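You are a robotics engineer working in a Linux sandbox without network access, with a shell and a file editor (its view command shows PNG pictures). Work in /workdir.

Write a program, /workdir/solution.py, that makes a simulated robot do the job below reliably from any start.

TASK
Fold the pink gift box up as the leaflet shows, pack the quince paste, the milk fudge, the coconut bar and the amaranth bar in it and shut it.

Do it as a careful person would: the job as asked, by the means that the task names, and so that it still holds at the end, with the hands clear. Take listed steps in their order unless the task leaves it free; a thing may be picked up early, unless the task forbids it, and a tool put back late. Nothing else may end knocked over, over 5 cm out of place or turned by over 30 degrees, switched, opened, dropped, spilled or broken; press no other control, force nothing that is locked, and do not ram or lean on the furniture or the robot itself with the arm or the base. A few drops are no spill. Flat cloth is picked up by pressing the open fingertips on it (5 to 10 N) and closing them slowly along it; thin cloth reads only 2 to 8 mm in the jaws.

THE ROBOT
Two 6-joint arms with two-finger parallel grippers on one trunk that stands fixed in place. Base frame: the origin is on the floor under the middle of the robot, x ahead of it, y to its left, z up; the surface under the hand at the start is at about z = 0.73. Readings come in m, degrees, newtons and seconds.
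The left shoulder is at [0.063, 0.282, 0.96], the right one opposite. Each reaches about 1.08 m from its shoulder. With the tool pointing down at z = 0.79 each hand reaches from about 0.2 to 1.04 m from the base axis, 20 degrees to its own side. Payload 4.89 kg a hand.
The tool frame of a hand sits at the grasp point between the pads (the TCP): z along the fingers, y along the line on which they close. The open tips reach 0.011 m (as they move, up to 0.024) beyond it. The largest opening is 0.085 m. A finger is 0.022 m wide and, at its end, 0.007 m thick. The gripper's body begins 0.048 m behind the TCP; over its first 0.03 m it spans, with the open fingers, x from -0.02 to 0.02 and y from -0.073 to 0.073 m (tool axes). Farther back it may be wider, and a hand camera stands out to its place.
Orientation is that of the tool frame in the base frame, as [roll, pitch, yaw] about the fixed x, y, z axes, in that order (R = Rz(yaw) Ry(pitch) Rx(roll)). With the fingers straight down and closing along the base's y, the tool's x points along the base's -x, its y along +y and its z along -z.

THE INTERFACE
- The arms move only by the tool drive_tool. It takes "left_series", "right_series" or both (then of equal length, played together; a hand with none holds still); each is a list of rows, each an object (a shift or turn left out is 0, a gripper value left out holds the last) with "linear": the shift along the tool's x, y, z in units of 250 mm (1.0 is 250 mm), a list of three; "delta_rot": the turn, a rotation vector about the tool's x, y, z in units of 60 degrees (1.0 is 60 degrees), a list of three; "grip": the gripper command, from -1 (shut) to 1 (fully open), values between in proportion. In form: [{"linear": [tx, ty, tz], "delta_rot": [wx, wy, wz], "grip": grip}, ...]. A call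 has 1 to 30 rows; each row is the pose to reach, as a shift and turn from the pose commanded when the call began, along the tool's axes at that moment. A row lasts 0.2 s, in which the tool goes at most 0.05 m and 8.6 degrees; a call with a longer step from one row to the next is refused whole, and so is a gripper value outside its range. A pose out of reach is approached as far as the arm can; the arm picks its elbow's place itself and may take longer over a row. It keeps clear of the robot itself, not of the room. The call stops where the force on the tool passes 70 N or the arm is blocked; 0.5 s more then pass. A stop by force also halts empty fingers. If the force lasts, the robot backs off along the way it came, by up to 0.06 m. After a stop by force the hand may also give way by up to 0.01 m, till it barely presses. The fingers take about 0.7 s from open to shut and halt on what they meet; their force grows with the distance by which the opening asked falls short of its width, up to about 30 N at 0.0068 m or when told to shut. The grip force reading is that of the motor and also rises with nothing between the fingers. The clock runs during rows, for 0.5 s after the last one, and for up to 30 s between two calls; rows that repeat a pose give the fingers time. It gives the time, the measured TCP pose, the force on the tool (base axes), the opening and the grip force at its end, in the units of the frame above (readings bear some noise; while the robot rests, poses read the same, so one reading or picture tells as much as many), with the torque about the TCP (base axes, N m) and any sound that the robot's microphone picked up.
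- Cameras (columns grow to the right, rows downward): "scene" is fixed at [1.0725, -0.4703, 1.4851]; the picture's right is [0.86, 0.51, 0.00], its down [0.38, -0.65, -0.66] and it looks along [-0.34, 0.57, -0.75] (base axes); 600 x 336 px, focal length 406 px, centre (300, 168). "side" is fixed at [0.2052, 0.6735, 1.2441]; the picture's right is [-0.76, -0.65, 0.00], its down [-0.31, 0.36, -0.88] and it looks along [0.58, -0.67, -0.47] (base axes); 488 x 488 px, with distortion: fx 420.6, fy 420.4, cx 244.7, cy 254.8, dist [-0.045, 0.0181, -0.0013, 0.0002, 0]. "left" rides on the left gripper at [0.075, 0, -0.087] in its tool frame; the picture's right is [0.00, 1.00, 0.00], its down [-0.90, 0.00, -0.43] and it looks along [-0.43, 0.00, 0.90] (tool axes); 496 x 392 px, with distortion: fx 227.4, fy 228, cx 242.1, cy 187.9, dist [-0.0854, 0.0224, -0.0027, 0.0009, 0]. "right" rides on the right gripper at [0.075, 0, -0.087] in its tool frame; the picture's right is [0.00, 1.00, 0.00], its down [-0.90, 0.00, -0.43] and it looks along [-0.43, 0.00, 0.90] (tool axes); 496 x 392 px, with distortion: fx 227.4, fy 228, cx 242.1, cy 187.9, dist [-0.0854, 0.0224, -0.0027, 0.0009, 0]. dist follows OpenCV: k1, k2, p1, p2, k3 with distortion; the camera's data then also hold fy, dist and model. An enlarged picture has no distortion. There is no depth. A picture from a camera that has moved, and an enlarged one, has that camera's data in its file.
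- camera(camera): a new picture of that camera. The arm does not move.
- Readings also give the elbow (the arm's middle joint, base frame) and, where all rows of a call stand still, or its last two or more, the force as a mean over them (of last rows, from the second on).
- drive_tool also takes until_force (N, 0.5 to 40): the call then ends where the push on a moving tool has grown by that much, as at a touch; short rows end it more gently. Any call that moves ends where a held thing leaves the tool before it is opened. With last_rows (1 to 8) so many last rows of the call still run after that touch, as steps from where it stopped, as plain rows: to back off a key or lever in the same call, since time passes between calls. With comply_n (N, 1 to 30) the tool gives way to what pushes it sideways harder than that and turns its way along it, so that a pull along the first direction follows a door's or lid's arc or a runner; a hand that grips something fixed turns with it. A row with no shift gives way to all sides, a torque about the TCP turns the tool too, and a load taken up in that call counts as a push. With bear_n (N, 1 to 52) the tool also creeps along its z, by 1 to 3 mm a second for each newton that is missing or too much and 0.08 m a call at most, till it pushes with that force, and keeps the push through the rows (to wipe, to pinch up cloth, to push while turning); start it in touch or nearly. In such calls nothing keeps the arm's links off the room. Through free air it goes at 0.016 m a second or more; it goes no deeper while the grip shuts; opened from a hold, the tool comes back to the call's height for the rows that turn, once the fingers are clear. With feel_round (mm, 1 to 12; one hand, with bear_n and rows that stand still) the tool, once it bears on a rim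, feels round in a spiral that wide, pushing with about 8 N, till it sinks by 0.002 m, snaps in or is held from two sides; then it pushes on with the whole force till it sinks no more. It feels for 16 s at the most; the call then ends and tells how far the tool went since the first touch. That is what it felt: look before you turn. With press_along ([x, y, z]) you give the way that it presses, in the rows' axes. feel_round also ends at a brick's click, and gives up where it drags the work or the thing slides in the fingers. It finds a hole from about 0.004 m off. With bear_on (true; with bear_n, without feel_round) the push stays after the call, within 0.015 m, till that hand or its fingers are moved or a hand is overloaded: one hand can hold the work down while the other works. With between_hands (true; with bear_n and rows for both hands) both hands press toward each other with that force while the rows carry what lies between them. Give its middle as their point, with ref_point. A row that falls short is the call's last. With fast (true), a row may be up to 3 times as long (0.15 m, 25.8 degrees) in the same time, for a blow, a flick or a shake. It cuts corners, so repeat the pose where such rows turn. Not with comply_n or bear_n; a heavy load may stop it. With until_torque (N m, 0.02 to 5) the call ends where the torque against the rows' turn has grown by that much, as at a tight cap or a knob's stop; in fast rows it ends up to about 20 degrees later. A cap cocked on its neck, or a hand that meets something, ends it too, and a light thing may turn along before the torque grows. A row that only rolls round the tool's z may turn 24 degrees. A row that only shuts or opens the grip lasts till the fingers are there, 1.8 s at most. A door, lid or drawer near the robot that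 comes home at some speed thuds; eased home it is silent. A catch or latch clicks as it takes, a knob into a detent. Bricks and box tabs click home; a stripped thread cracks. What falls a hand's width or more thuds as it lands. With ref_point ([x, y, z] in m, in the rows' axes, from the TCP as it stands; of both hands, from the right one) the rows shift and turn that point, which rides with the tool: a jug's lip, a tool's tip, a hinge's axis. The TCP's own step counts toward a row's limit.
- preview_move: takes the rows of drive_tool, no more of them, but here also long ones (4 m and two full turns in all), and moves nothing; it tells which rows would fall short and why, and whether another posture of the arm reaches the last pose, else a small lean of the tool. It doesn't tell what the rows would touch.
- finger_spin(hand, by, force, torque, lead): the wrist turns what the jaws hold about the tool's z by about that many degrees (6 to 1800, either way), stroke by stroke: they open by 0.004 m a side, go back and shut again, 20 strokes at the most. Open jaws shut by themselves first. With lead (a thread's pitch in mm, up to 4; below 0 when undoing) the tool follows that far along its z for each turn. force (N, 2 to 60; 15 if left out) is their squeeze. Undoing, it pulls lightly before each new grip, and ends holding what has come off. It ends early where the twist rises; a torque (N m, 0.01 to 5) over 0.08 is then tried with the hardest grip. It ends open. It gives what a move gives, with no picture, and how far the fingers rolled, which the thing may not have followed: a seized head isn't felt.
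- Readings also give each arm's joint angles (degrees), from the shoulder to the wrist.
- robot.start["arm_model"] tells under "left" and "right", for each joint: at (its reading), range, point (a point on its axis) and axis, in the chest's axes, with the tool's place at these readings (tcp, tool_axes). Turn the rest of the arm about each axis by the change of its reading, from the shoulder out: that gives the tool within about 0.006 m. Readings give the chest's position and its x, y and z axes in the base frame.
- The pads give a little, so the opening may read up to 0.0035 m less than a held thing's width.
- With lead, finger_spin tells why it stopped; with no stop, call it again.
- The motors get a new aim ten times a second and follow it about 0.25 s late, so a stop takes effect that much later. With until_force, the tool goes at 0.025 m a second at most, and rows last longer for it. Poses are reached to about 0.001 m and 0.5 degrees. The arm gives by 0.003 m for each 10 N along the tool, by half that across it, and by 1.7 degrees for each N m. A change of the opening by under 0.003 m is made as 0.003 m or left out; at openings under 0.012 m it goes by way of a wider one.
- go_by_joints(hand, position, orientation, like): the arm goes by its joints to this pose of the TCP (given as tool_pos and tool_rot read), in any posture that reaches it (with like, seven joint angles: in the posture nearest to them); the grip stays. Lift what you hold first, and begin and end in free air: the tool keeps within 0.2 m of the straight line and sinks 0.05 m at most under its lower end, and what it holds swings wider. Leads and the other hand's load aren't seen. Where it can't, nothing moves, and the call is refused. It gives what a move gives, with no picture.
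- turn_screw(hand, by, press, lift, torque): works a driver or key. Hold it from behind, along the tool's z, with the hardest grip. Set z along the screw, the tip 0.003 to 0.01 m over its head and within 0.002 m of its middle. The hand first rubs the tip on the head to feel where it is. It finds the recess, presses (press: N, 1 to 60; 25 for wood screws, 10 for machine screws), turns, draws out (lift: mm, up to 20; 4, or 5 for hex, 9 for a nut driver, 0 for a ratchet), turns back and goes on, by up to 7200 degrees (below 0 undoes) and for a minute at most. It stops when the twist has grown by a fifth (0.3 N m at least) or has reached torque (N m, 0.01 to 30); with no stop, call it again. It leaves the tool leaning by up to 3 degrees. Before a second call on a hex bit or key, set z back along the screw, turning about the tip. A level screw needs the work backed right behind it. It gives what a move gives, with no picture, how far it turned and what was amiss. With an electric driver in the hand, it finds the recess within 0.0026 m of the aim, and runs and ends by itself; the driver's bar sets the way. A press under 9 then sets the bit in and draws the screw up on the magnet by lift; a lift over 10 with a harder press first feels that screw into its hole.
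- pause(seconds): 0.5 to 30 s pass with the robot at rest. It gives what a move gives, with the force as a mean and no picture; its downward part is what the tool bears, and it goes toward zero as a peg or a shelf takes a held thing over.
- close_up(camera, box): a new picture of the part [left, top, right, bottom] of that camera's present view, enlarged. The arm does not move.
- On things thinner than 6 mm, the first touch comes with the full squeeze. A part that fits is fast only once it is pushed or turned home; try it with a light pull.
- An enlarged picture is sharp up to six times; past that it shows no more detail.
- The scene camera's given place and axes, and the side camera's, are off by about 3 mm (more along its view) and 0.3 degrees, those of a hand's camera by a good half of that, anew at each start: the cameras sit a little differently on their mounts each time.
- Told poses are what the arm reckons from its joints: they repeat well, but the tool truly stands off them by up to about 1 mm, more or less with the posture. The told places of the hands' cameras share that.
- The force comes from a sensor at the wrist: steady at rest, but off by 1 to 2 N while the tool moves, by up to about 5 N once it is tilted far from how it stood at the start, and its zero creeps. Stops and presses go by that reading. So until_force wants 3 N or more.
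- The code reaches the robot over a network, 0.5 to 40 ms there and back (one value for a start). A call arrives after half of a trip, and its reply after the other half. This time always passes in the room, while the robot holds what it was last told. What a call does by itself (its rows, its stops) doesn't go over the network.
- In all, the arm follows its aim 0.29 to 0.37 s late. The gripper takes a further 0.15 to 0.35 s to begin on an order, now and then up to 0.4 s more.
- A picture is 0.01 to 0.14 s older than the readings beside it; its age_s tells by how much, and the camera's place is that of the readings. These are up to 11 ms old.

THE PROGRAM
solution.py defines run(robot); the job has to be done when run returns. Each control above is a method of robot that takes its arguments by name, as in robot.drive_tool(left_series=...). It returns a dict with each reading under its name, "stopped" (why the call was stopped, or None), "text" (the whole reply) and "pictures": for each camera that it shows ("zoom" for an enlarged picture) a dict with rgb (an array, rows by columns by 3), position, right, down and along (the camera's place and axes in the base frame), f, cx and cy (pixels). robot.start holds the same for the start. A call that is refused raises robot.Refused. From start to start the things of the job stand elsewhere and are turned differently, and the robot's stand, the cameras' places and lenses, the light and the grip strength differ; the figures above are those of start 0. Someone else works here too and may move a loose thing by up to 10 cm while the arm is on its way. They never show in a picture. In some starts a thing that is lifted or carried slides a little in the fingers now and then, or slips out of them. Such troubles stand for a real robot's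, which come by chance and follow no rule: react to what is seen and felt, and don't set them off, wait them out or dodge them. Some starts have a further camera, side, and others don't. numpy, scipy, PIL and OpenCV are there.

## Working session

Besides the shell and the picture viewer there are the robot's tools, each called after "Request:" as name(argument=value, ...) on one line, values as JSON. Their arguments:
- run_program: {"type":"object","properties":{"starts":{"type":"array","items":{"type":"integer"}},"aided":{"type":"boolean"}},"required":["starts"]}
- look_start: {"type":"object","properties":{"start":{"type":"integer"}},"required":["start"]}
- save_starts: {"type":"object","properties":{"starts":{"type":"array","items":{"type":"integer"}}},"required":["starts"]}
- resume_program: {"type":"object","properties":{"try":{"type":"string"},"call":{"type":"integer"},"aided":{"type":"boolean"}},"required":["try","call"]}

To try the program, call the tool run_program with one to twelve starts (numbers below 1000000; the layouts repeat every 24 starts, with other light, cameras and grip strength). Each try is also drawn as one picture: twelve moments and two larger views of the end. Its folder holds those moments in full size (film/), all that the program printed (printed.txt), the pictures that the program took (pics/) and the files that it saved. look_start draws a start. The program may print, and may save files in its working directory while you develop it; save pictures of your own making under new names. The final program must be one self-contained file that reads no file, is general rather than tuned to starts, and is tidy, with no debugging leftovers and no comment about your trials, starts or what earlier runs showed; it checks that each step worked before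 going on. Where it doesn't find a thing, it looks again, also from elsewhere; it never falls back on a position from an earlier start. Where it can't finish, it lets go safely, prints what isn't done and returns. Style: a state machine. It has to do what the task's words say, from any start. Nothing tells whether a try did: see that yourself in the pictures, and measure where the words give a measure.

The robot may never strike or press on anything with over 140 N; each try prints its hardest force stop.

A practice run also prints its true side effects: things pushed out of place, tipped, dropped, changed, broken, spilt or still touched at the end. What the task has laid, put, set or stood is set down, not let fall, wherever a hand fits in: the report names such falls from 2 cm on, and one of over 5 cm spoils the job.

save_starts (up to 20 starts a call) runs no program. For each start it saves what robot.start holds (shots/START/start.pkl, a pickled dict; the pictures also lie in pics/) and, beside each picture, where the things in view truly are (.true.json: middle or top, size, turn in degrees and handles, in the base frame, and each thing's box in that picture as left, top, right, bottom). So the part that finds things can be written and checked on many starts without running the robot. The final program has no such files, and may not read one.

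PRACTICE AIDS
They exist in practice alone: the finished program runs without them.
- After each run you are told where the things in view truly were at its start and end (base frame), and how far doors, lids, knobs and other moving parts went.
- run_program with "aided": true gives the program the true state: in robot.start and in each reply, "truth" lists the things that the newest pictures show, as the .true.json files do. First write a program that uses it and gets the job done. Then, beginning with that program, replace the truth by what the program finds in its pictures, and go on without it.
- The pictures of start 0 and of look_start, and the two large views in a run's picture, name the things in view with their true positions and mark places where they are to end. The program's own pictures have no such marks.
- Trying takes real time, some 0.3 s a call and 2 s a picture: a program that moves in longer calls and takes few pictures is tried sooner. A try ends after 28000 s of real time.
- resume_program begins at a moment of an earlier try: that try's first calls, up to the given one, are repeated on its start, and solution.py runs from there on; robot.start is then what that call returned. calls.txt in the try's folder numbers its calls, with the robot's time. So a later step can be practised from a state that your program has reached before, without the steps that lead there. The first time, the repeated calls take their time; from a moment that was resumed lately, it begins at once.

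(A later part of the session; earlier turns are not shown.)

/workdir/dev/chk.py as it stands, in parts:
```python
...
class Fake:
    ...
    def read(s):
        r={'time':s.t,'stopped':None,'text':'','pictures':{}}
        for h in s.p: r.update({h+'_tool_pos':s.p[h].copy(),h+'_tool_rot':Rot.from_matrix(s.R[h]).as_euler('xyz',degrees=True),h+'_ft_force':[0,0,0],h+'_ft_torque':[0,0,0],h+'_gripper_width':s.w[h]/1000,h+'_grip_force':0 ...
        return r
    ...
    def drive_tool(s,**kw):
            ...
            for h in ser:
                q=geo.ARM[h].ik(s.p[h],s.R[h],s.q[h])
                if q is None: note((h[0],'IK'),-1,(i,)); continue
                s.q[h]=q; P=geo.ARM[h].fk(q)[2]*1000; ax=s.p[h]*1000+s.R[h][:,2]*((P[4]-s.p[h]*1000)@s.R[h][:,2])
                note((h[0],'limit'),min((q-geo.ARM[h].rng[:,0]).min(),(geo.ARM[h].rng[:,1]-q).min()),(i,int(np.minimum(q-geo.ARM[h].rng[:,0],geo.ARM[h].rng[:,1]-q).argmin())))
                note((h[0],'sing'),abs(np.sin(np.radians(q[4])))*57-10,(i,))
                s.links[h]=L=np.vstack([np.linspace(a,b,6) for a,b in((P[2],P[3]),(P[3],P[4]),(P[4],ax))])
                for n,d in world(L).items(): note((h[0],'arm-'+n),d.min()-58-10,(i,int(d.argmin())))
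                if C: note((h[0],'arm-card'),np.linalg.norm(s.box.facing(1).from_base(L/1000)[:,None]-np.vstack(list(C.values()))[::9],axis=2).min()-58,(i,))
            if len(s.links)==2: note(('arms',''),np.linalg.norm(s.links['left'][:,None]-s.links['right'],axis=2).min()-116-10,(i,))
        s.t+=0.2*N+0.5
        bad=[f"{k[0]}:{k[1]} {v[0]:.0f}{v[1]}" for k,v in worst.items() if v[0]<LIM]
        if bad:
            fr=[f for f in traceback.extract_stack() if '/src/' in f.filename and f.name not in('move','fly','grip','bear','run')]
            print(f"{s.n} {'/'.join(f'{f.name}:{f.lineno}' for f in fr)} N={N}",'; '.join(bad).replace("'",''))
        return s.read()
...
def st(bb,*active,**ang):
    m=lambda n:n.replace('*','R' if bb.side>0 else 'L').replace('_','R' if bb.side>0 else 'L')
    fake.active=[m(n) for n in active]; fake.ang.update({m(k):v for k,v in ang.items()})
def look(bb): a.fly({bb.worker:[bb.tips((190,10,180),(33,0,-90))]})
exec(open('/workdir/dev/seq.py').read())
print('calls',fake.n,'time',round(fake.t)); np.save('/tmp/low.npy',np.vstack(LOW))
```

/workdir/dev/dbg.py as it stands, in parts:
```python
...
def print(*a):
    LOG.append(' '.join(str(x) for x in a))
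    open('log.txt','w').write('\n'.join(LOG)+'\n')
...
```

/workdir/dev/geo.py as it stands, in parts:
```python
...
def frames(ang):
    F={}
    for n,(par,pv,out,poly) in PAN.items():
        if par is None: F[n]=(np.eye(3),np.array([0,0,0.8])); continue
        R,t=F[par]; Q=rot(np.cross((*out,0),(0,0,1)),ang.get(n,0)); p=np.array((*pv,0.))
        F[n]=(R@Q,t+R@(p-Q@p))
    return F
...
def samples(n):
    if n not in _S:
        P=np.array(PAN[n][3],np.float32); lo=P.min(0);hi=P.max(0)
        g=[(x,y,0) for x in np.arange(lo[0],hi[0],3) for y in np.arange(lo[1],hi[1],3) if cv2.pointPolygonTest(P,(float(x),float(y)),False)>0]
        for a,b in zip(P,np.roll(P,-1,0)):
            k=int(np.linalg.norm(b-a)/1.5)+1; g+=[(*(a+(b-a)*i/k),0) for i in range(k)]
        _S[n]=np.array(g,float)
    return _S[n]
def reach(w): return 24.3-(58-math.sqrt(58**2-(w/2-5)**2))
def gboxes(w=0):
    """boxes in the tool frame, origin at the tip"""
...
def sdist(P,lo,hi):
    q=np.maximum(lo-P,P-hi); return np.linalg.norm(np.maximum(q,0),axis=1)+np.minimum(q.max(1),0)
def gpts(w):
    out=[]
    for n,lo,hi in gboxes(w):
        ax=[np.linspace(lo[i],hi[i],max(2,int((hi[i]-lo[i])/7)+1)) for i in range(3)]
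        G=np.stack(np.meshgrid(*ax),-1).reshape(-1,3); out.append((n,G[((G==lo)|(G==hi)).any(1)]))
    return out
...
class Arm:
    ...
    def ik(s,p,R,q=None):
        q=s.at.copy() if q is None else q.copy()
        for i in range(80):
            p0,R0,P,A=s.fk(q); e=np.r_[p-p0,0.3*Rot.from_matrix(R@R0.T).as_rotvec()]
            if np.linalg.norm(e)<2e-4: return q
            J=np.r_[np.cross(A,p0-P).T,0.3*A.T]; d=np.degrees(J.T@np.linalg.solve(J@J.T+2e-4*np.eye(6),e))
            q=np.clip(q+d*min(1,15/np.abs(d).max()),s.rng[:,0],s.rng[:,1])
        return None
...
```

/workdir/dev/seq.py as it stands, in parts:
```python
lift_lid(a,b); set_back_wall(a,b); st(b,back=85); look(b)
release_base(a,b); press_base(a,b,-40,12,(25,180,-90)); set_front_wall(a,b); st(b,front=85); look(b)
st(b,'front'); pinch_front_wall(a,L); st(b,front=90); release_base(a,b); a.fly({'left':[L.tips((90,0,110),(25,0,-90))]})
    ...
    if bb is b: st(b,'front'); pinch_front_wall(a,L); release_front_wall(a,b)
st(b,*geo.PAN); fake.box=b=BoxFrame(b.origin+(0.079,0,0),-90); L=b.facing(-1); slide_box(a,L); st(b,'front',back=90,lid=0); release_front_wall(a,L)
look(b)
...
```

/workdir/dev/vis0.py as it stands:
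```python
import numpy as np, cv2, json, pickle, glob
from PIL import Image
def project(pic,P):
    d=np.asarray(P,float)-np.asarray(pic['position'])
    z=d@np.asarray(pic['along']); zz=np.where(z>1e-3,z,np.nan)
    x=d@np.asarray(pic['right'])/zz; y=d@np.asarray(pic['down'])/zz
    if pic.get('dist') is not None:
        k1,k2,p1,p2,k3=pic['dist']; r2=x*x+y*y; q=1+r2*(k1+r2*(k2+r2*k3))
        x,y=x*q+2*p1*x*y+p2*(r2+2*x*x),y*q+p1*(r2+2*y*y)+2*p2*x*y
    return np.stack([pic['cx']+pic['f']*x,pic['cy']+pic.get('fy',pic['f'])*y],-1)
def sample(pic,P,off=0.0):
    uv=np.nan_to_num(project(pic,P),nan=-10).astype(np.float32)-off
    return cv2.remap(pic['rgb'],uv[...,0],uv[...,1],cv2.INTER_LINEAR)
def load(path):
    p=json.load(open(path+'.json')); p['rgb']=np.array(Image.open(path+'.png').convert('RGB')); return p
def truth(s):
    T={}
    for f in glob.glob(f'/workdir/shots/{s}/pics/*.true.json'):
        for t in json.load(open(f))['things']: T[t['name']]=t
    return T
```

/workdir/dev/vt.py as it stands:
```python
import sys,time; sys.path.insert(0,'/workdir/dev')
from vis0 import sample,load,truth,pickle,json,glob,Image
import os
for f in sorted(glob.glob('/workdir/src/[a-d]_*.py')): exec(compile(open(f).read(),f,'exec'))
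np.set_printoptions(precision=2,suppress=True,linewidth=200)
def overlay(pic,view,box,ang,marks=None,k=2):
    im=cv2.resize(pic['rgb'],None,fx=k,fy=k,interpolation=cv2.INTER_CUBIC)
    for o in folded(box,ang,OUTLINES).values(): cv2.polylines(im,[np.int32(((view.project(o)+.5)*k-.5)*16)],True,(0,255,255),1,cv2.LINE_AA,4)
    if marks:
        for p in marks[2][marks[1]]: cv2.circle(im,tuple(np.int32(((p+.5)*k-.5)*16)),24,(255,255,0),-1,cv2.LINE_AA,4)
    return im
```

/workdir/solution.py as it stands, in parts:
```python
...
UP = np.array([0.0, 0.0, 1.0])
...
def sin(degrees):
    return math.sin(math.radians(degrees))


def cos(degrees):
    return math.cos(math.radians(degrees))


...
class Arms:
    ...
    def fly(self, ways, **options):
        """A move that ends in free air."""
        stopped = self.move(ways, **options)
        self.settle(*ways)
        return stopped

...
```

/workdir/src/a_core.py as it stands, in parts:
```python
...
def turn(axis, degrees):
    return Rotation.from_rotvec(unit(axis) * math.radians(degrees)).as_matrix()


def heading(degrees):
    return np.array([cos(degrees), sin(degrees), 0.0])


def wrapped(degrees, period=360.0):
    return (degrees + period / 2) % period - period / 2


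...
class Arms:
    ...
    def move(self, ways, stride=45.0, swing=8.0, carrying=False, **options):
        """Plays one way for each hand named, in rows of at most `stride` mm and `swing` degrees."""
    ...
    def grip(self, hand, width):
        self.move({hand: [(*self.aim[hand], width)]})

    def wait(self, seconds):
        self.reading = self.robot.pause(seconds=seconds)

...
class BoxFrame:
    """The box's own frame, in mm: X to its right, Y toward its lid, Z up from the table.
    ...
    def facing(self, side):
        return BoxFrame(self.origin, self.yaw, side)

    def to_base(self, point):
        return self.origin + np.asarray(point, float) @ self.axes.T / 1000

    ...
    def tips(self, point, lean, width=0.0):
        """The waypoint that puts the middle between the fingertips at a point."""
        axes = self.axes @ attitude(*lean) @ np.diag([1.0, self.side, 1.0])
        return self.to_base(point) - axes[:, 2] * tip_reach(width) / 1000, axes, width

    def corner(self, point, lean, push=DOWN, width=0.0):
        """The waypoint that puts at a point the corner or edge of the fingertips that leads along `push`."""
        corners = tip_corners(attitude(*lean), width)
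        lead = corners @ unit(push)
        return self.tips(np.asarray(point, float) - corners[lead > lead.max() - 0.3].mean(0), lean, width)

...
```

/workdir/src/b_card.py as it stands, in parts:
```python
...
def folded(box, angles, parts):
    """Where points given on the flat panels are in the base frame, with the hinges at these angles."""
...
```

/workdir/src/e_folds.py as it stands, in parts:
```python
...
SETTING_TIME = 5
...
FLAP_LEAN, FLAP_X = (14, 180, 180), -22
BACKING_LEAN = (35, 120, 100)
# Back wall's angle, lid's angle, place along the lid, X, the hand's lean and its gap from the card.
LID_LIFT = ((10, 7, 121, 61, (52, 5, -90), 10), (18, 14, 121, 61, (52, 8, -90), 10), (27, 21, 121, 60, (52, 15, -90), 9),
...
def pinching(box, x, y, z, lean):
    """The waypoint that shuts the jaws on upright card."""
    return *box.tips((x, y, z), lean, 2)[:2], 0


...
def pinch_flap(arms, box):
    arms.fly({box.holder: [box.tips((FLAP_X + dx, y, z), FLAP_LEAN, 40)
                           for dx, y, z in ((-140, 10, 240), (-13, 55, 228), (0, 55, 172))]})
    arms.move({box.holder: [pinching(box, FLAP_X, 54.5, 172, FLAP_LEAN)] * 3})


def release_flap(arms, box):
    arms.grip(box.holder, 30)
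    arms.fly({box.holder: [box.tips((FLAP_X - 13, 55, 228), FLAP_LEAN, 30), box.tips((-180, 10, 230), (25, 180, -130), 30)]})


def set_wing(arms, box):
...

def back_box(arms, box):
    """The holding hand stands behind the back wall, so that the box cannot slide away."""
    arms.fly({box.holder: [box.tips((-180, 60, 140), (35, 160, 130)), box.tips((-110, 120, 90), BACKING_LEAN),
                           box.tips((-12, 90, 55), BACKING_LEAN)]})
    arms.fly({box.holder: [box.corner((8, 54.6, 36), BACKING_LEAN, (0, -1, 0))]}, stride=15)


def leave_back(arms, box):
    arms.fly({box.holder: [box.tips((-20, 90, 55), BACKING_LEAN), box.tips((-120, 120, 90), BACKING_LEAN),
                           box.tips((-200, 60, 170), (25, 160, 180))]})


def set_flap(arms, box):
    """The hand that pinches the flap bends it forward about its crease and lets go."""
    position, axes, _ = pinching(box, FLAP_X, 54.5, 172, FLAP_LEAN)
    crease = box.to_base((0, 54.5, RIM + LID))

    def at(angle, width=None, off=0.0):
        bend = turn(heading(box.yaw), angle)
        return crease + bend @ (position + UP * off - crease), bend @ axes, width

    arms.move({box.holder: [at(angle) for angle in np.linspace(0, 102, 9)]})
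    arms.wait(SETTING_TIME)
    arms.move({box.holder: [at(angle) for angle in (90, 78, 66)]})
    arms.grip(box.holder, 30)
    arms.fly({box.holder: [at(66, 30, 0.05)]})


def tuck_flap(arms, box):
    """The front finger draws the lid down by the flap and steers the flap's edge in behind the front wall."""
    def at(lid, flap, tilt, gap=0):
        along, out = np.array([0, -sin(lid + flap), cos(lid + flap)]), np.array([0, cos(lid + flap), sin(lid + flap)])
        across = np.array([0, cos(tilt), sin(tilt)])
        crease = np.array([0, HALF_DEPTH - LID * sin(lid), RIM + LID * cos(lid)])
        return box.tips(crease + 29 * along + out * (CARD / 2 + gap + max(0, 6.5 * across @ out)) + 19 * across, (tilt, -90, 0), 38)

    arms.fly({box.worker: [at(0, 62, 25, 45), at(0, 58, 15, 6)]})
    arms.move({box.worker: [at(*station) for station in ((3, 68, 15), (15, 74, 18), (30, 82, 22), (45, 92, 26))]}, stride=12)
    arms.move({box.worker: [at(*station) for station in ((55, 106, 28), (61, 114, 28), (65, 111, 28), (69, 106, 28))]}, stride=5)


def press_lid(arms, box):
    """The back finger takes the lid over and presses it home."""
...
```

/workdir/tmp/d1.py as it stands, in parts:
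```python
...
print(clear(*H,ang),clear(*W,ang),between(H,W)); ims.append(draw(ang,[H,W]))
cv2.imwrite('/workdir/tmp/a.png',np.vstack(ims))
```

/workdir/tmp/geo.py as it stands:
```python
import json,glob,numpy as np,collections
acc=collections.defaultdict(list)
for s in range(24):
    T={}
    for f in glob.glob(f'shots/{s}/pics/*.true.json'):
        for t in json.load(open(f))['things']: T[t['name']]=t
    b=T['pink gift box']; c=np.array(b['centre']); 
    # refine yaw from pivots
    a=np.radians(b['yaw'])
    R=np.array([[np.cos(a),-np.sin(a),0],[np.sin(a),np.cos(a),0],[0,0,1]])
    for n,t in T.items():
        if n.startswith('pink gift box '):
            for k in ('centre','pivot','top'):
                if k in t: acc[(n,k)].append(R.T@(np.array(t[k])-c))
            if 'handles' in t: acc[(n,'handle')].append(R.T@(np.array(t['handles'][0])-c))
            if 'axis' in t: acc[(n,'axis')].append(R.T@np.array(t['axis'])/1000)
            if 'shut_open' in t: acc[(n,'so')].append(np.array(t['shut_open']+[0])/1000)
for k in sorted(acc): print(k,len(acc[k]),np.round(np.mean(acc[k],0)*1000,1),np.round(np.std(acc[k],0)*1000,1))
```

View /workdir/runs/038_start7/film.png

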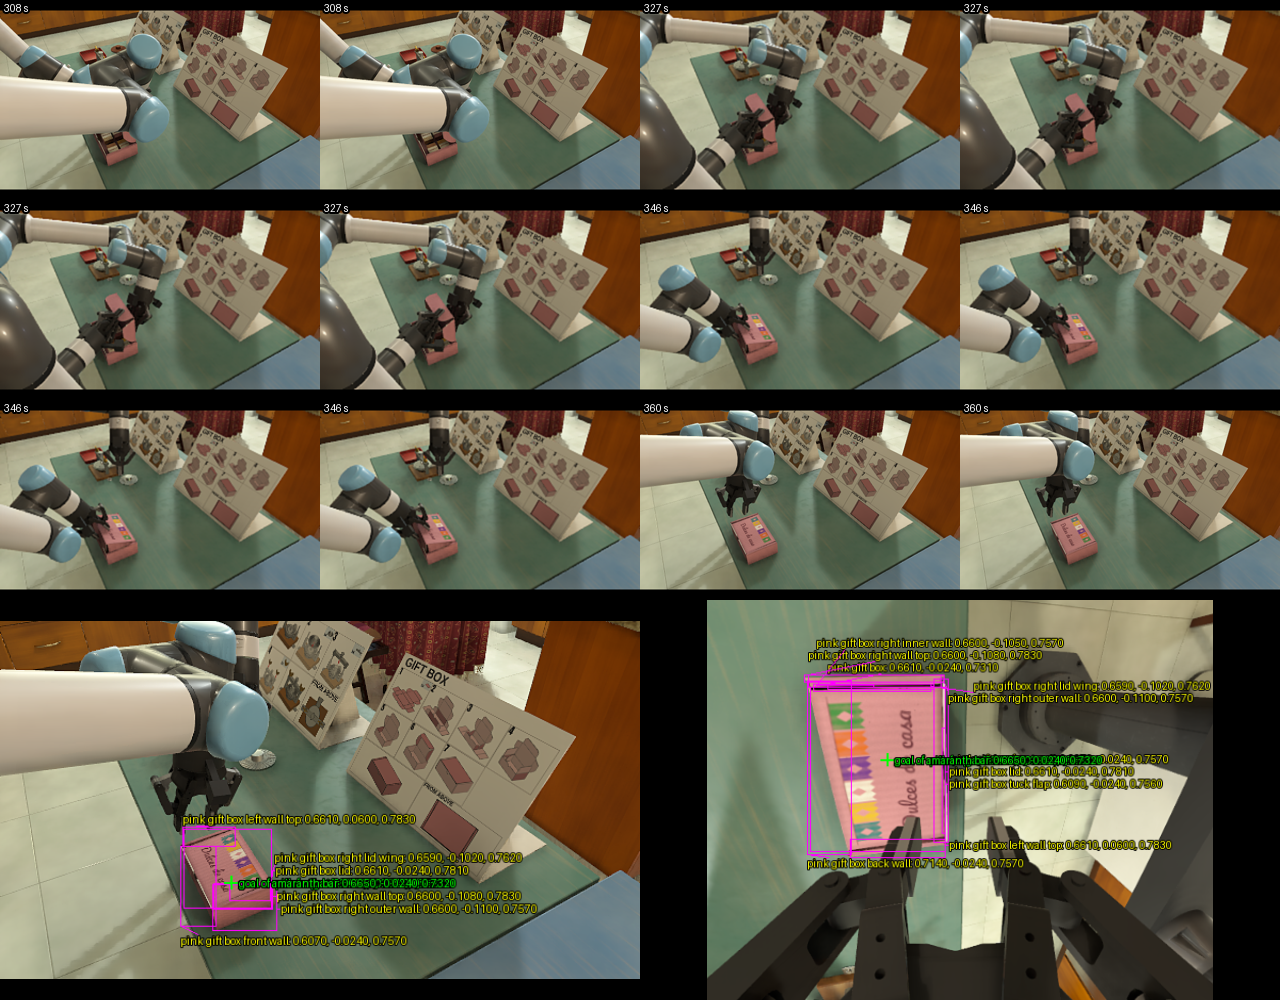

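```bash
cd /workdir; cat > /tmp/l.py <<'E'
exec(open('/workdir/dev/vt.py').read())
N=('quince paste','milk fudge','coconut bar','amaranth bar')
allnames=Counter()
for s in range(24):
    T=truth(s); 
    for n in T:
        if not n.startswith('pink'): allnames[n]+=1
    b=T['pink gift box']
    ref=T.get('mill bridge') or {}
    print(s,'ref',ref.get('centre'),'box',b['centre'][:2],b['yaw'],' '.join(f"{n[:3]}({T[n]['centre'][0]:.2f},{T[n]['centre'][1]:.2f},{T[n]['centre'][2]*1000-730:.0f};{wrapped(T[n]['yaw']+90,180):.0f})" for n in N if n in T))
print(allnames)
p=load('runs/039_start24/pics/004_zoom'); print({k:(v if k!='rgb' else v.shape) for k,v in p.items()})
p=load('runs/039_start24/pics/002_left'); print({k:(v if k!='rgb' else v.shape) for k,v in p.items()})
E
python3 /tmp/l.py; cat runs/039_start24/calls.txt | cut -c1-200; grep -n "def \|^class" dev/geo.py
```

```text
0 ref [0.84, 0.561, 0.819] box [0.776, 0.06] -116.0 qui(0.71,0.42,9;62) mil(0.70,-0.15,9;-32) coc(0.77,-0.17,9;-26) ama(0.95,0.30,9;77)
1 ref None box [0.737, 0.099] -124.0 qui(0.71,0.44,9;-15) mil(0.97,-0.13,9;-2) coc(0.76,-0.18,9;35) ama(0.99,0.23,9;88)
2 ref None box [0.726, 0.099] -85.0 qui(0.64,0.44,9;-72) mil(0.84,-0.10,9;45) coc(0.68,-0.17,9;27) ama(0.82,0.29,9;-35)
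3 ref [0.74, 0.461, 0.819] box [0.699, -0.019] -123.0 qui(0.63,0.26,9;-24) mil(0.85,-0.21,11;31) coc(0.70,-0.30,9;-55) ama(0.71,0.28,9;14)
4 ref [0.84, 0.561, 0.819] box [0.788, 0.139] -97.0 qui(0.67,0.40,9;65) mil(0.95,-0.12,9;7) coc(0.78,-0.19,9;74) ama(0.95,0.31,9;87)
5 ref [0.84, 0.411, 0.819] box [0.775, -0.019] -19.0 qui(0.71,0.25,9;-71) mil(0.87,-0.31,9;-31) coc(0.78,-0.29,9;81) ama(0.67,0.18,9;37)
6 ref None box [0.755, 0.004] -50.0 qui(0.64,0.29,9;13) mil(0.84,-0.25,9;42) coc(0.65,-0.30,9;-19) ama(0.72,0.29,9;-3)
7 ref [0.79, 0.461, 0.819] box [0.775, -0.052] -98.0 qui(0.61,0.18,9;6) mil(0.85,-0.25,9;-48) coc(0.98,-0.21,9;-26) ama(0.69,0.27,9;-5)
8 ref [0.84, 0.411, 0.819] box [0.771, -0.033] -111.0 qui(0.70,0.21,9;23) mil(0.90,-0.25,9;80) coc(0.75,-0.30,9;-87) ama(1.00,0.17,9;-17)
9 ref [0.74, 0.461, 0.819] box [0.826, -0.011] 96.0 qui(0.62,0.31,9;-80) mil(0.80,-0.27,9;40) coc(0.63,-0.28,9;22) ama(0.68,0.18,9;60)
10 ref [0.79, 0.361, 0.819] box [0.688, -0.105] -84.0 qui(0.92,0.09,9;-60) mil(0.74,-0.38,9;-88) coc(0.88,-0.32,9;10) ama(0.75,0.15,9;81)
11 ref [0.79, 0.561, 0.819] box [0.686, 0.089] -93.0 qui(0.70,0.41,9;-89) mil(0.86,-0.14,9;-3) coc(0.67,-0.19,9;60) ama(0.92,0.27,9;-26)
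12 ref [0.79, 0.461, 0.819] box [0.721, 0.05] -53.0 qui(0.82,0.20,11;-14) mil(0.80,-0.27,9;-58) coc(0.64,-0.24,9;-79) ama(0.66,0.34,9;3)
13 ref [0.79, 0.461, 0.819] box [0.726, -0.032] -68.0 qui(0.70,0.21,9;58) mil(0.74,-0.29,9;68) coc(0.65,-0.26,9;21) ama(0.70,0.32,9;-25)
14 ref [0.84, 0.561, 0.819] box [0.73, 0.071] -81.0 qui(0.71,0.35,9;62) mil(0.94,-0.09,9;-8) coc(0.84,-0.16,9;-27) ama(0.94,0.26,9;65)
15 ref [0.84, 0.361, 0.819] box [0.798, -0.119] -105.0 qui(0.78,0.16,9;39) mil(0.82,-0.37,9;46) coc(0.96,-0.31,10;39) ama(0.95,0.03,9;-6)
16 ref [0.84, 0.561, 0.819] box [0.741, 0.153] -109.0 qui(0.69,0.34,9;39) mil(0.90,-0.10,9;71) coc(0.79,-0.16,9;-16) ama(0.95,0.28,9;-5)
17 ref [0.79, 0.511, 0.819] box [0.683, 0.07] -73.0 qui(0.62,0.22,11;53) mil(0.68,-0.21,9;-50) coc(0.88,-0.17,9;26) ama(0.76,0.32,9;-58)
18 ref [0.79, 0.461, 0.819] box [0.732, -0.067] -70.0 qui(0.73,0.24,9;55) mil(0.78,-0.28,10;8) coc(0.93,-0.29,9;3) ama(0.95,0.15,9;-63)
19 ref [0.79, 0.411, 0.819] box [0.692, -0.088] -115.0 qui(0.68,0.20,9;-55) mil(0.90,-0.27,10;37) coc(0.82,-0.29,10;-76) ama(0.82,0.15,9;67)
20 ref [0.79, 0.461, 0.819] box [0.687, -0.026] -67.0 qui(0.69,0.25,9;-72) mil(0.71,-0.29,9;46) coc(0.80,-0.25,9;82) ama(0.84,0.21,9;60)
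21 ref None box [0.851, -0.148] 77.0 qui(0.71,0.13,9;-14) mil(0.67,-0.36,9;46) coc(0.90,-0.35,9;84) ama(0.66,0.27,9;-58)
22 ref [0.84, 0.411, 0.819] box [0.771, -0.097] -99.0 qui(0.94,0.09,9;79) mil(0.94,-0.34,9;-4) coc(0.84,-0.32,9;67) ama(0.75,0.15,9;25)
23 ref [0.79, 0.361, 0.819] box [0.79, -0.079] -50.0 qui(0.71,0.15,9;14) mil(0.93,-0.31,9;47) coc(0.85,-0.34,9;-27) ama(0.91,0.11,11;-83)
Counter({'quince paste': 24, 'milk fudge': 24, 'coconut bar': 24, 'amaranth bar': 24, 'brass wing nut': 23, 'mill bridge': 20, 'new grinding disc': 6})
{'position': [0.5845, 0.1996, 1.2877], 'right': [0.002, 1.0, 0.0012], 'down': [0.9039, -0.0024, 0.4277], 'along': [0.4277, 0.0003, -0.9039], 'f': 380.5, 'cx': 234.0, 'cy': 241.9, 'age_s': 0.048, 'rgb': (388, 496, 3)}
{'position': [0.5845, 0.1995, 1.2876], 'right': [0.002, 1.0, 0.0018], 'down': [0.9039, -0.0026, 0.4279], 'along': [0.4279, 0.0008, -0.9039], 'f': 227.4, 'cx': 242.1, 'cy': 187.9, 'fy': 228.0, 'dist': [-0.0854, 0.0224, -0.0027, 0.0009, 0], 'model': 'radial', 'age_s': 0.024, 'rgb': (392, 496, 3)}
1 1.9 s drive_tool
2 2.0 s camera
3 2.0 s camera
4 2.1 s close_up
5 2.1 s close_up
6:def rot(axis,deg):
8:def unit(v): v=np.asarray(v,float); return v/np.linalg.norm(v)
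9:def frame(z,x):
11:def rect(x0,x1,y0,y1): return [(x0,y0),(x1,y0),(x1,y1),(x0,y1)]
12:def arc(cx,cy,r,a0,a1,n=5): return [(cx+r*math.cos(math.radians(a)),cy+r*math.sin(math.radians(a))) for a in np.linspace(a0,a1,n)]
27:def frames(ang):
34:def polys(ang):
37:def samples(n):
45:def reach(w): return 24.3-(58-math.sqrt(58**2-(w/2-5)**2))
46:def gboxes(w=0):
64:def sdist(P,lo,hi):
66:def gpts(w):
72:def clear(tip,R,w,ang,lim=8):
84:def between(A,B):
90:def draw(ang,tools,views=((0,-1,0.05),(1,0,0.05),(0.001,-0.001,1),(0.6,-1,0.7)),scale=1.1,size=(480,400),centre=(0,0,110)):
104:class Arm:
105:    def __init__(s,start,h):
109:    def fk(s,q):
114:    def ik(s,p,R,q=None):
123:def lean(tilt,az,cam):
128:def lowest(R,w=0):
131:def cloud(angs,skip=('base',),step=2):
133:def gap(tip,R,w,C,skip=()):
135:def floor(tip,R,w,skip=('pad','sup')):
137:def far(R,d,w=0):
140:def joints(h,tip,R,site=(0.65,-0.068,-104),w=0):
143:def sup(R,n,w=0):
145:def plan(stations,cands,score,maxturn=20,cap=14,turncost=0.03):
```

```bash
cd /workdir; time python3 dev/chk.py 3 2>&1 | cut -c1-220; python3 - <<'E'
import numpy as np, cv2
from PIL import Image
L=np.load('/tmp/low.npy')
im=np.full((900,1400,3),255,np.uint8)
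def px(x,y): return (int(700-y*2),int(700-x*2))
for z,c in ((60,(200,200,255)),(40,(120,120,255)),(26,(255,0,0))):
    for p in L[L[:,2]<z]: cv2.circle(im,px(p[0],p[1]),3,c,-1)
exec(open('/workdir/dev/vt.py').read())
for o in folded(BoxFrame((0,0,0),-90),{},OUTLINES).values(): cv2.polylines(im,[np.int32([px(p[0]*1000,p[1]*1000) for p in o])],True,(0,0,0),1)
for y in range(-350,351,50): cv2.line(im,px(-100,y),px(350,y),(220,220,220),1); cv2.putText(im,str(y),px(330,y),0,0.4,(0,0,0))
for x in range(-100,351,50): cv2.line(im,px(x,-350),px(x,350),(220,220,220),1); cv2.putText(im,str(x),px(x,345),0,0.4,(0,0,0))
cv2.line(im,px(-21,-350),px(-21,350),(0,160,0),2)
Image.fromarray(im).resize((1050,675)).save('/workdir/tmp/a.png')
E
```

```text
12 press_base:26 N=8 l:lid -4(7, box); l:wingL -5(7, box)
13 press_base:27 N=8 l:lid -4(0, box); l:wingL -5(0, box)
20 release_base:32 N=1 l:lid -4(0, box); l:wingL -4(0, box)
21  N=3 l:lid -0(0, box); l:wingL -1(0, box)
23 set_front_ear:115 N=12 l:lid -0(10, box); l:wingL -1(10, box); l:flap 2(11, wrist)
24 set_front_ear:117 N=7 l:wingL 1(0, box)
34 set_front_ear:115 N=12 r:lid -0(11, box); r:wingR -1(10, box); r:flap 2(11, wrist)
35 set_front_ear:117 N=7 r:wingR 1(0, box)
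37 set_back_ear:125 N=19 r:fearR 3(17, link)
38 set_back_ear:127 N=8 r:fearR 3(0, link)
90 back_box:211 N=3 r:back 1(2, pad)
91 set_flap:228 N=17 l:arm-table -29(16, 5)
92 set_flap:230 N=6 l:arm-table -8(0, 5)
calls 101 time 260
real	0m24.466s
user	0m24.586s
sys	0m0.068s
```

View /workdir/tmp/a.png

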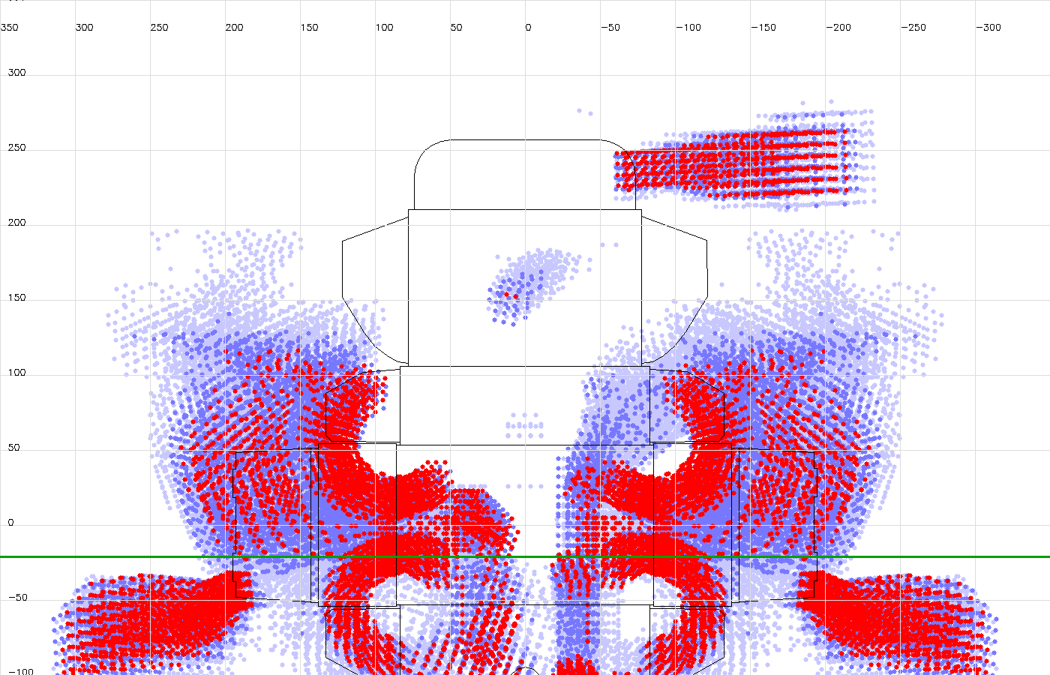

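```bash
cd /workdir; grep -ln "bear_n=12" dev/*.py; grep -n -B12 -A10 "bear_n=12" dev/lib1.py | cut -c1-240 | head -70
sed -i 's/origin+(0.079,0,0)/origin+(0.043,0,0)/; s/press_base(a,b,-40,12,/press_base(a,b,-40,2,/' dev/seq.py
(for c in "520 -440 350" "620 -440 350"; do echo "== $c"; python3 dev/chk.py 3 $c | cut -c1-200; done) > /tmp/o1 &
(for c in "520 -240 350" "620 -240 350"; do echo "== $c"; python3 dev/chk.py 3 $c | cut -c1-200; done) > /tmp/o2; wait; cat /tmp/o1 /tmp/o2
```

```text
dev/e5.py
dev/e9.py
== 520 -440 350
89 back_box:209 N=26 r:limit 1(22, 5)
91 set_flap:228 N=17 l:arm-table -17(16, 5)
92 set_flap:230 N=6 l:arm-table 2(0, 5)
98 leave_back:215 N=15 r:limit 0(4, 5)
calls 101 time 260
== 620 -440 350
89 back_box:209 N=26 r:limit 1(22, 5)
91 set_flap:228 N=17 l:arm-table -6(16, 5)
98 leave_back:215 N=15 r:limit 0(4, 5)
calls 101 time 260
== 520 -240 350
91 set_flap:228 N=17 l:limit 2(14, 3); l:IK -1(15,)
92 set_flap:230 N=6 l:IK -1(0,); l:limit 2(1, 3)
calls 101 time 260
== 620 -240 350
7 lift_lid:52 N=16 r:IK -1(11,)
9 set_back_wall:66 N=12 r:IK -1(7,)
40 nudge_upright:135/go_behind_lid:56 N=8 r:IK -1(7,)
41 nudge_upright:136 N=8 r:limit 2(0, 2)
89 back_box:209 N=26 r:IK -1(22,)
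90 back_box:211 N=3 r:IK -1(0,)
91 set_flap:228 N=17 l:limit 2(16, 3)
98 leave_back:215 N=15 r:IK -1(0,)
calls 101 time 260
```

```bash
cd /workdir; cut -c1-260 dev/e9.py; sed -n 100,122p dev/geo.py; cat dev/seq.py
```

```text
def run(robot):
    g=X(robot); g.frame_from_truth()
    RL=lean(8,180,-90); RR=lean(8,0,-90)
    a=(-112,20); b=(112,20)
    g.move(left=[g.P((*a,90),RL)+(-1,),g.P((*a,6),RL)],right=[g.P((*b,90),RR)+(-1,),g.P((*b,6),RR)])
    g.bear('left',12); g.bear('right',12)
    c0,B0=g.c,g.B; c1=np.array([0.585,-0.08,0.73]); yaw0=math.degrees(math.atan2(B0[1,0],B0[0,0])); dy=-90-yaw0
    way={}
    for h in HANDS:
        p,R=g.cmd[h]
        way[h]=[(c0+(c1-c0)*k+rot((0,0,1),dy*k)@(p-c0),rot((0,0,1),dy*k)@R) for k in np.linspace(0,1,16)[1:]]
    g.move(**way,bear_n=12); g.show('dragged')
    g.move(**{h:[(g.pose(h)[0]+[0,0,0.15],g.pose(h)[1])] for h in HANDS if g.sync(h) is None}); 
    [g.sync(h) for h in HANDS]
    T=g.snap('left','right','side'); g.c,g.B=truth_box(T); print(g.c,math.degrees(math.atan2(g.B[1,0],g.B[0,0])))
    R=lean(35,-70,-70); H=lean(20,180,-90)
    def at(th,r=40,X=35):
        n=np.array([0,sind(th),cosd(th)])
        return g.P(np.array([X,-53.4-r*cosd(th),0.8+r*sind(th)])-0.8*n,R,(0,1,0.3))
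    g.fly('right',[g.P((100,-150,100),R),g.P((35,-125,-25),R,(0,1,.3))])
    g.hold('left',-35,20,H,25)
    g.peek((0,-50,20),0.1)
    g.go('right',[at(t) for t in (-35,-20,0,15,30,45,60,75,90)],step=0.02); g.show('90')
    last=90
    for top in (100,110,120,126):
        g.go('right',[at(t) for t in np.linspace(last,top,5)],step=0.02); g.show(f'at{top}',['right'])
        last=top-45
        g.go('right',[at(t) for t in np.linspace(top,last,5)],step=0.02); g.show('  rest',[])
    g.show('end'); g.pic('right'); g.pic('left'); g.peek((0,-50,20),0.15)
            q=np.int32(np.c_[(P-centre)@r*scale+size[0]/2,-(P-centre)@u*scale+size[1]/2]*8)
            o=im.copy(); cv2.fillPoly(o,[q],c,cv2.LINE_AA,3); im=cv2.addWeighted(o,.6,im,.4,0); cv2.polylines(im,[q],True,(0,0,0),1,cv2.LINE_AA,3)
        ims.append(im)
    return np.hstack(ims)
class Arm:
    def __init__(s,start,h):
        m=start['arm_model'][h]; k=[0,1,3,4,5,6]; C=np.array(start['chest axes']).T; c=np.array(start['chest position'])
        s.at=np.array(m['at'])[k]; s.rng=np.array(m['range'])[k]; s.pt=np.array(m['point'])[k]@C.T+c; s.ax=np.array(m['axis'])[k]@C.T
        s.tcp=C@m['tcp']+c; s.R=C@np.array(m['tool_axes']).T
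    def fk(s,q):
        R=np.eye(3);t=np.zeros(3);P=[];A=[]
        for p,a,d in zip(s.pt,s.ax,q-s.at):
            P.append(R@p+t);A.append(R@a); Q=rot(a,d); t=t+R@(p-Q@p); R=R@Q
        return R@s.tcp+t,R@s.R,np.array(P),np.array(A)
    def ik(s,p,R,q=None):
        q=s.at.copy() if q is None else q.copy()
        for i in range(80):
            p0,R0,P,A=s.fk(q); e=np.r_[p-p0,0.3*Rot.from_matrix(R@R0.T).as_rotvec()]
            if np.linalg.norm(e)<2e-4: return q
            J=np.r_[np.cross(A,p0-P).T,0.3*A.T]; d=np.degrees(J.T@np.linalg.solve(J@J.T+2e-4*np.eye(6),e))
            q=np.clip(q+d*min(1,15/np.abs(d).max()),s.rng[:,0],s.rng[:,1])
        return None
t=lambda d:math.tan(math.radians(d))
lift_lid(a,b); set_back_wall(a,b); st(b,back=85); look(b)
release_base(a,b); press_base(a,b,-40,2,(25,180,-90)); set_front_wall(a,b); st(b,front=85); look(b)
st(b,'front'); pinch_front_wall(a,L); st(b,front=90); release_base(a,b); a.fly({'left':[L.tips((90,0,110),(25,0,-90))]})
for bb in (L,b):
    st(bb,'fear*'); set_front_ear(a,bb); st(bb,'bear*',fear_=90); set_back_ear(a,bb); st(bb,bear_=90); look(bb)
    if bb is L: st(b,'front'); pinch_front_wall(a,b); release_front_wall(a,L)
st(b,'back','lid','flap','wing*'); nudge_upright(a,b,18); st(b,back=86,lid=2); look(b)
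for bb in (b,L):
    st(bb,'fear*','bear*'); wrap_side_wall(a,bb); press_side_wall(a,bb); st(bb,outer_=90,top_=90,inner_=90); look(bb)
    if bb is b: st(b,'front'); pinch_front_wall(a,L); release_front_wall(a,b)
st(b,*geo.PAN); fake.box=b=BoxFrame(b.origin+(0.043,0,0),-90); L=b.facing(-1); slide_box(a,L); st(b,'front',back=90,lid=0); release_front_wall(a,L)
look(b)
for bb in (L,b):
    st(bb,'flap'); pinch_flap(a,bb); st(bb,'flap','wing*'); set_wing(a,bb); st(bb,'flap',wing_=84); look(bb)
    if bb is L: release_flap(a,bb)
back_box(a,L); set_flap(a,b); st(b,flap=58)
st(b,'lid','flap','wingR','wingL'); tuck_flap(a,L); leave_back(a,L); press_lid(a,L); look(L)
```

```bash
cd /workdir; python3 - <<'E'
import re
p='src/e_folds.py'; s=open(p).read()
old=s[s.index('def set_flap'):s.index('def tuck_flap')]
new='''def set_flap(arms, box):
    """The hand that pinches the flap bends it forward about its crease, easing the lid back, and lets go."""
    position, axes, _ = pinching(box, FLAP_X, 54.5, 172, FLAP_LEAN)
    hinge, crease = box.to_base([(0, 54.5, RIM), (0, 54.5, RIM + LID)])

    def at(angle, width=None, off=0.0):
        bend, ease = (turn(heading(box.yaw), part) for part in (angle, np.interp(angle, (66, 102), (0, -8))))
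        return hinge + ease @ (crease - hinge + bend @ (position + UP * off - crease)), ease @ bend @ axes, width

    arms.move({box.holder: [at(angle) for angle in np.linspace(0, 102, 9)]})
    arms.wait(SETTING_TIME)
    arms.move({box.holder: [at(angle) for angle in (90, 78, 66)]})
    arms.grip(box.holder, 30)
    arms.fly({box.holder: [at(66, 30, 0.05)]})


'''
open(p,'w').write(s.replace(old,new))
p='dev/seq.py'; s=open(p).read()
s=s[:s.index('for bb in (L,b):\n    st(bb,\'flap\')')]+'''import os
if os.environ.get('M'): b,L=L,b
for bb in (L,b):
    st(bb,'flap'); pinch_flap(a,bb); st(bb,'flap','wing*'); set_wing(a,bb); st(bb,'flap',wing_=84); look(bb)
    if bb is L: release_flap(a,bb)
back_box(a,L); set_flap(a,b); st(b,flap=58)
st(b,'lid','flap','wingR','wingL'); tuck_flap(a,L); leave_back(a,L); press_lid(a,L); look(L)
'''
open(p,'w').write(s)
E
r(){ for c in "$@"; do echo "== M=$M $c"; python3 dev/chk.py 3 $c | cut -c1-160 | grep -v ^calls; done; }
(M= ; export M; r "520 -440 345" "620 -440 345" "520 -340 335" "620 -340 335" "620 -290 330" "520 -290 330") > /tmp/o1 &
(M=1; export M; r "520 -240 315" "620 -240 315" "520 -290 330" "620 -290 330" "520 -340 335" "620 -340 335") > /tmp/o2; wait; cat /tmp/o1 /tmp/o2; python3 - <<'E'
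import pickle
s=pickle.load(open('/workdir/shots/0/start.pkl','rb')); m=s['arm_model']['right']; print(m['range'],m['at'],m['point'])
E
```

```text
== M= 520 -440 345
89 back_box:209 N=26 r:limit 1(22, 5)
91 set_flap:228 N=17 l:arm-table -2(16, 5)
98 leave_back:215 N=15 r:limit 0(4, 5)
== M= 620 -440 345
89 back_box:209 N=26 r:limit 1(22, 5)
98 leave_back:215 N=15 r:limit 0(4, 5)
== M= 520 -340 335
== M= 620 -340 335
89 back_box:209 N=26 r:IK -1(22,)
98 leave_back:215 N=15 r:limit 3(4, 2)
== M= 620 -290 330
89 back_box:209 N=26 r:IK -1(22,)
90 back_box:211 N=3 r:IK -1(0,)
98 leave_back:215 N=15 r:IK -1(0,)
== M= 520 -290 330
== M=1 520 -240 315
89 back_box:209 N=26 l:limit 2(22, 5)
91 set_flap:228 N=17 r:arm-table 0(16, 5)
98 leave_back:215 N=15 l:limit 1(4, 5)
== M=1 620 -240 315
7 lift_lid:52 N=16 r:IK -1(12,)
89 back_box:209 N=26 l:limit 2(22, 5)
98 leave_back:215 N=15 l:limit 1(4, 5)
== M=1 520 -290 330
== M=1 620 -290 330
== M=1 520 -340 335
== M=1 620 -340 335
89 back_box:209 N=26 l:limit 3(25, 2); l:IK -1(22,)
98 leave_back:215 N=15 l:IK -1(4,)
[[-170.0, 170.0], [-95.0, 112.0], [0.0, 0.0], [2.0, 164.0], [-66.0, 273.0], [-170.0, 170.0], [-175.0, 175.0]] [3.55, 14.53, 0.0, 85.95, 100.46, 90.01, 3.55] [[0.06, -0.42, 0.0], [0.0515, -0.2823, 0.0], [0.0515, -0.2823, 0.0], [0.166, -0.4064, 0.4114], [0.5507, -0.3826, 0.3401], [0.5429, -0.2558, 0.3401], [0.6426, -0.2497, 0.24]]
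```

```bash
cd /workdir; cat > /tmp/bk.py <<'E'
import sys; sys.argv=sys.argv[:1]
src=open('/workdir/dev/chk.py').read(); exec(src[:src.index('LOW=[]')])
ang=dict(front=90,back=90,fearR=90,bearR=90,fearL=90,bearL=90,outerR=90,topR=90,innerR=90,outerL=90,topL=90,innerL=90,wingL=84,wingR=84)
C=[]
for lid in (-9,0):
    F=geo.frames({**ang,'lid':lid}); C+= [(geo.samples(n)@F[n][0].T+F[n][1])[::2] for n in geo.PAN]
C=np.vstack(C); C=C[(C[:,1]>30)]
res=[]
for tilt in (35,45,55):
  for tow in (125,135,145,155):
    for cam in (95,110,125):
      for X in (8,-10):
        b0=BoxFrame((0,0,0),0,-1); p,R,w=b0.corner((X,54.6,36),(tilt,tow,cam),(0,-1,0)); tip=p*1000+R[:,2]*geo.reach(0)
        Q=(C-tip)@R; d=min(geo.sdist(Q,lo,hi).min() for g,lo,hi in geo.gboxes(0) if g not in('pad','sup'))
        low=min((P@R.T+tip)[:,2].min() for g,P in geo.gpts(0))
        if d<5 or low<15: continue
        el=99;w3=99
        for x,y in ((.684,0.01),(.684,-.1),(.584,-.1),(.584,0.01)):
            b=BoxFrame((x,y,.73),-90,-1); q=None
            for wp in (b.tips((-180,60,140),(35,160,150)),b.corner((X,54.6,36),(tilt,tow,cam),(0,-1,0))):
                q=geo.ARM['right'].ik(wp[0],wp[1],q)
                if q is None: break
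            if q is None: el=-1; break
            el=min(el,q[2]); w3=min(w3,175-abs(q[5]))
        res.append((min(el,w3*2),tilt,tow,cam,X,round(d),round(low),round(el),round(w3)))
for r in sorted(res,reverse=True)[:14]: print(r[1:])
E
python3 /tmp/bk.py
```

```text
(45, 125, 110, -10, 8, 21, 16, 11)
(45, 125, 110, 8, 8, 21, 8, 12)
(55, 145, 95, -10, 7, 24, -1, 99)
(55, 135, 95, 8, 15, 18, -1, 99)
(55, 135, 95, -10, 15, 18, -1, 99)
(45, 125, 95, 8, 15, 23, -1, 3)
(45, 125, 95, -10, 15, 23, -1, 2)
```

```bash
cd /workdir; sed -i 's/for tilt in (35,45,55)/for tilt in (30,35,40,45,50)/; s/for tow in (125,135,145,155)/for tow in (110,115,120,125,130)/; s/for cam in (95,110,125)/for cam in (100,105,110,115,120)/; s/for X in (8,-10)/for X in (0,)/; s/d<5 or/d<4 or/' /tmp/bk.py; python3 /tmp/bk.py
```

```text
(40, 125, 110, 0, 5, 22, 24, 14)
(45, 130, 110, 0, 6, 21, 26, 10)
(40, 125, 105, 0, 7, 23, 24, 9)
(50, 130, 120, 0, 5, 16, 17, 17)
(50, 130, 115, 0, 6, 17, 17, 12)
(35, 115, 110, 0, 5, 23, 14, 18)
(35, 115, 105, 0, 5, 24, 14, 14)
(35, 115, 100, 0, 5, 24, 14, 9)
(50, 130, 110, 0, 8, 18, 17, 7)
(45, 125, 120, 0, 4, 21, 13, 21)
(45, 125, 115, 0, 6, 21, 13, 16)
(45, 125, 110, 0, 8, 21, 12, 11)
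(45, 125, 105, 0, 11, 21, 12, 6)
(40, 120, 115, 0, 4, 22, 12, 20)
```

```bash
cd /workdir; python3 - <<'E'
p='src/e_folds.py'; s=open(p).read()
s=s.replace("BACKING_LEAN = (35, 120, 100)","BACKING_LEAN = (44, 127, 112)")
old=s[s.index('def back_box'):s.index('def set_flap')]
new='''def back_box(arms, box):
    """The holding hand stands behind the back wall, so that the box cannot slide away."""
    arms.fly({box.holder: [box.tips(*station) for station in WAY_BEHIND]})
    arms.fly({box.holder: [box.corner((0, 54.6, 36), BACKING_LEAN, (0, -1, 0))]}, stride=15)


def leave_back(arms, box):
    arms.fly({box.holder: [box.tips(*station) for station in WAY_BEHIND[::-1]]})


'''
s=s.replace(old,new)
s=s.replace("# Back wall's angle, lid's","WAY_BEHIND = (((-200, 50, 150), (30, 165, 170)), ((-135, 92, 70), (44, 135, 120)), ((-15, 80, 40), BACKING_LEAN))\n# Back wall's angle, lid's")
open(p,'w').write(s)
p='dev/seq.py'; s=open(p).read()
s=s.replace("import os\nif os.environ.get('M'): b,L=L,b\n","")
s="import os\nif os.environ.get('M'): b,L=L,b\n"+s.replace("{'left':[L.tips","{L.worker:[L.tips").replace("b=BoxFrame(b.origin+(0.043,0,0),-90); L=b.facing(-1)","b=BoxFrame(b.origin+(0.043,0,0),-90,b.side); L=b.facing(-b.side)")
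open(p,'w').write(s)
p='dev/chk.py'; s=open(p).read()
s=s.replace("s.box.facing(1).from_base","s.box.facing(1).from_base")
open(p,'w').write(s)
E
r(){ for c in "$@"; do echo "== M=$M $c"; python3 dev/chk.py 3 $c | cut -c1-160 | grep -v ^calls; done; }
(M= ; export M; r "" "520 -440 345" "620 -440 345" "520 -340 340" "620 -340 340" ) > /tmp/o1 &
(M=1; export M; r "520 -240 335" "620 -240 335" "520 -290 335" "620 -290 335" "520 -340 345" "620 -340 345") > /tmp/o2; wait; cat /tmp/o1 /tmp/o2
```

```text
== M= 
23 set_front_ear:116 N=12 l:lid -0(10, box); l:wingL -1(10, box); l:flap 2(11, wrist)
24 set_front_ear:118 N=7 l:wingL 1(0, box)
34 set_front_ear:116 N=12 r:lid -0(11, box); r:wingR -1(10, box); r:flap 2(11, wrist)
35 set_front_ear:118 N=7 r:wingR 1(0, box)
37 set_back_ear:126 N=19 r:fearR 3(17, link)
38 set_back_ear:128 N=8 r:fearR 3(0, link)
90 back_box:211 N=2 r:back 1(1, pad)
91 set_flap:227 N=17 l:lid -4(16, pad)
92 set_flap:229 N=6 l:lid -2(0, pad)
== M= 520 -440 345
91 set_flap:227 N=17 l:arm-table -2(16, 5)
== M= 620 -440 345
== M= 520 -340 340
== M= 620 -340 340
== M=1 520 -240 335
91 set_flap:227 N=17 r:arm-table -2(16, 5)
== M=1 620 -240 335
== M=1 520 -290 335
== M=1 620 -290 335
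== M=1 520 -340 345
3 lift_lid:50 N=2 l:arm-mill -1(1, 7)
== M=1 620 -340 345
3 lift_lid:50 N=2 l:arm-mill -1(1, 7)
```

```bash
cd /workdir; cat > /tmp/rc.py <<'E'
import sys; sys.argv=sys.argv[:1]
src=open('/workdir/dev/chk.py').read(); exec(src[:src.index('LOW=[]')])
rng=np.random.default_rng(0); D=[]
for i in range(700):
    a=rng.uniform(-10,60); r=rng.uniform(.82,1.04); tilt=rng.choice([0,6,20,30]); yaw=rng.uniform(-180,0); z=rng.choice([8,110])
    f=BoxFrame((0.06+r*cos(a),-.42+r*sin(a),.73),yaw); p,R,w=f.tips((0,0,z),(tilt,-90,-90),70)
    q=geo.ARM['right'].ik(p,R); D.append((q is not None and q[2]>8,tilt,*[np.linalg.norm(p-k*R[:,2]-(0.06,-.42,.96)) for k in (.1,.14,.18,.24)]))
D=np.array(D,float)
for j in range(2,6): print(j,[(t,round(D[(D[:,0]==0)&(D[:,1]==t),j].min(),3),round(D[(D[:,0]==1)&(D[:,1]==t),j].max(),3)) for t in (0,6,20,30)])
E
python3 /tmp/rc.py | sed 's/np.float64//g'
```

```text
2 [(0, (0.916), (0.928)), (6, (0.91), (0.943)), (20, (0.891), (0.973)), (30, (0.895), (0.986))]
3 [(0, (0.917), (0.924)), (6, (0.913), (0.935)), (20, (0.9), (0.956)), (30, (0.901), (0.964))]
4 [(0, (0.92), (0.922)), (6, (0.917), (0.929)), (20, (0.912), (0.94)), (30, (0.909), (0.942))]
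5 [(0, (0.926), (0.923)), (6, (0.926), (0.923)), (20, (0.924), (0.92)), (30, (0.923), (0.918))]
```

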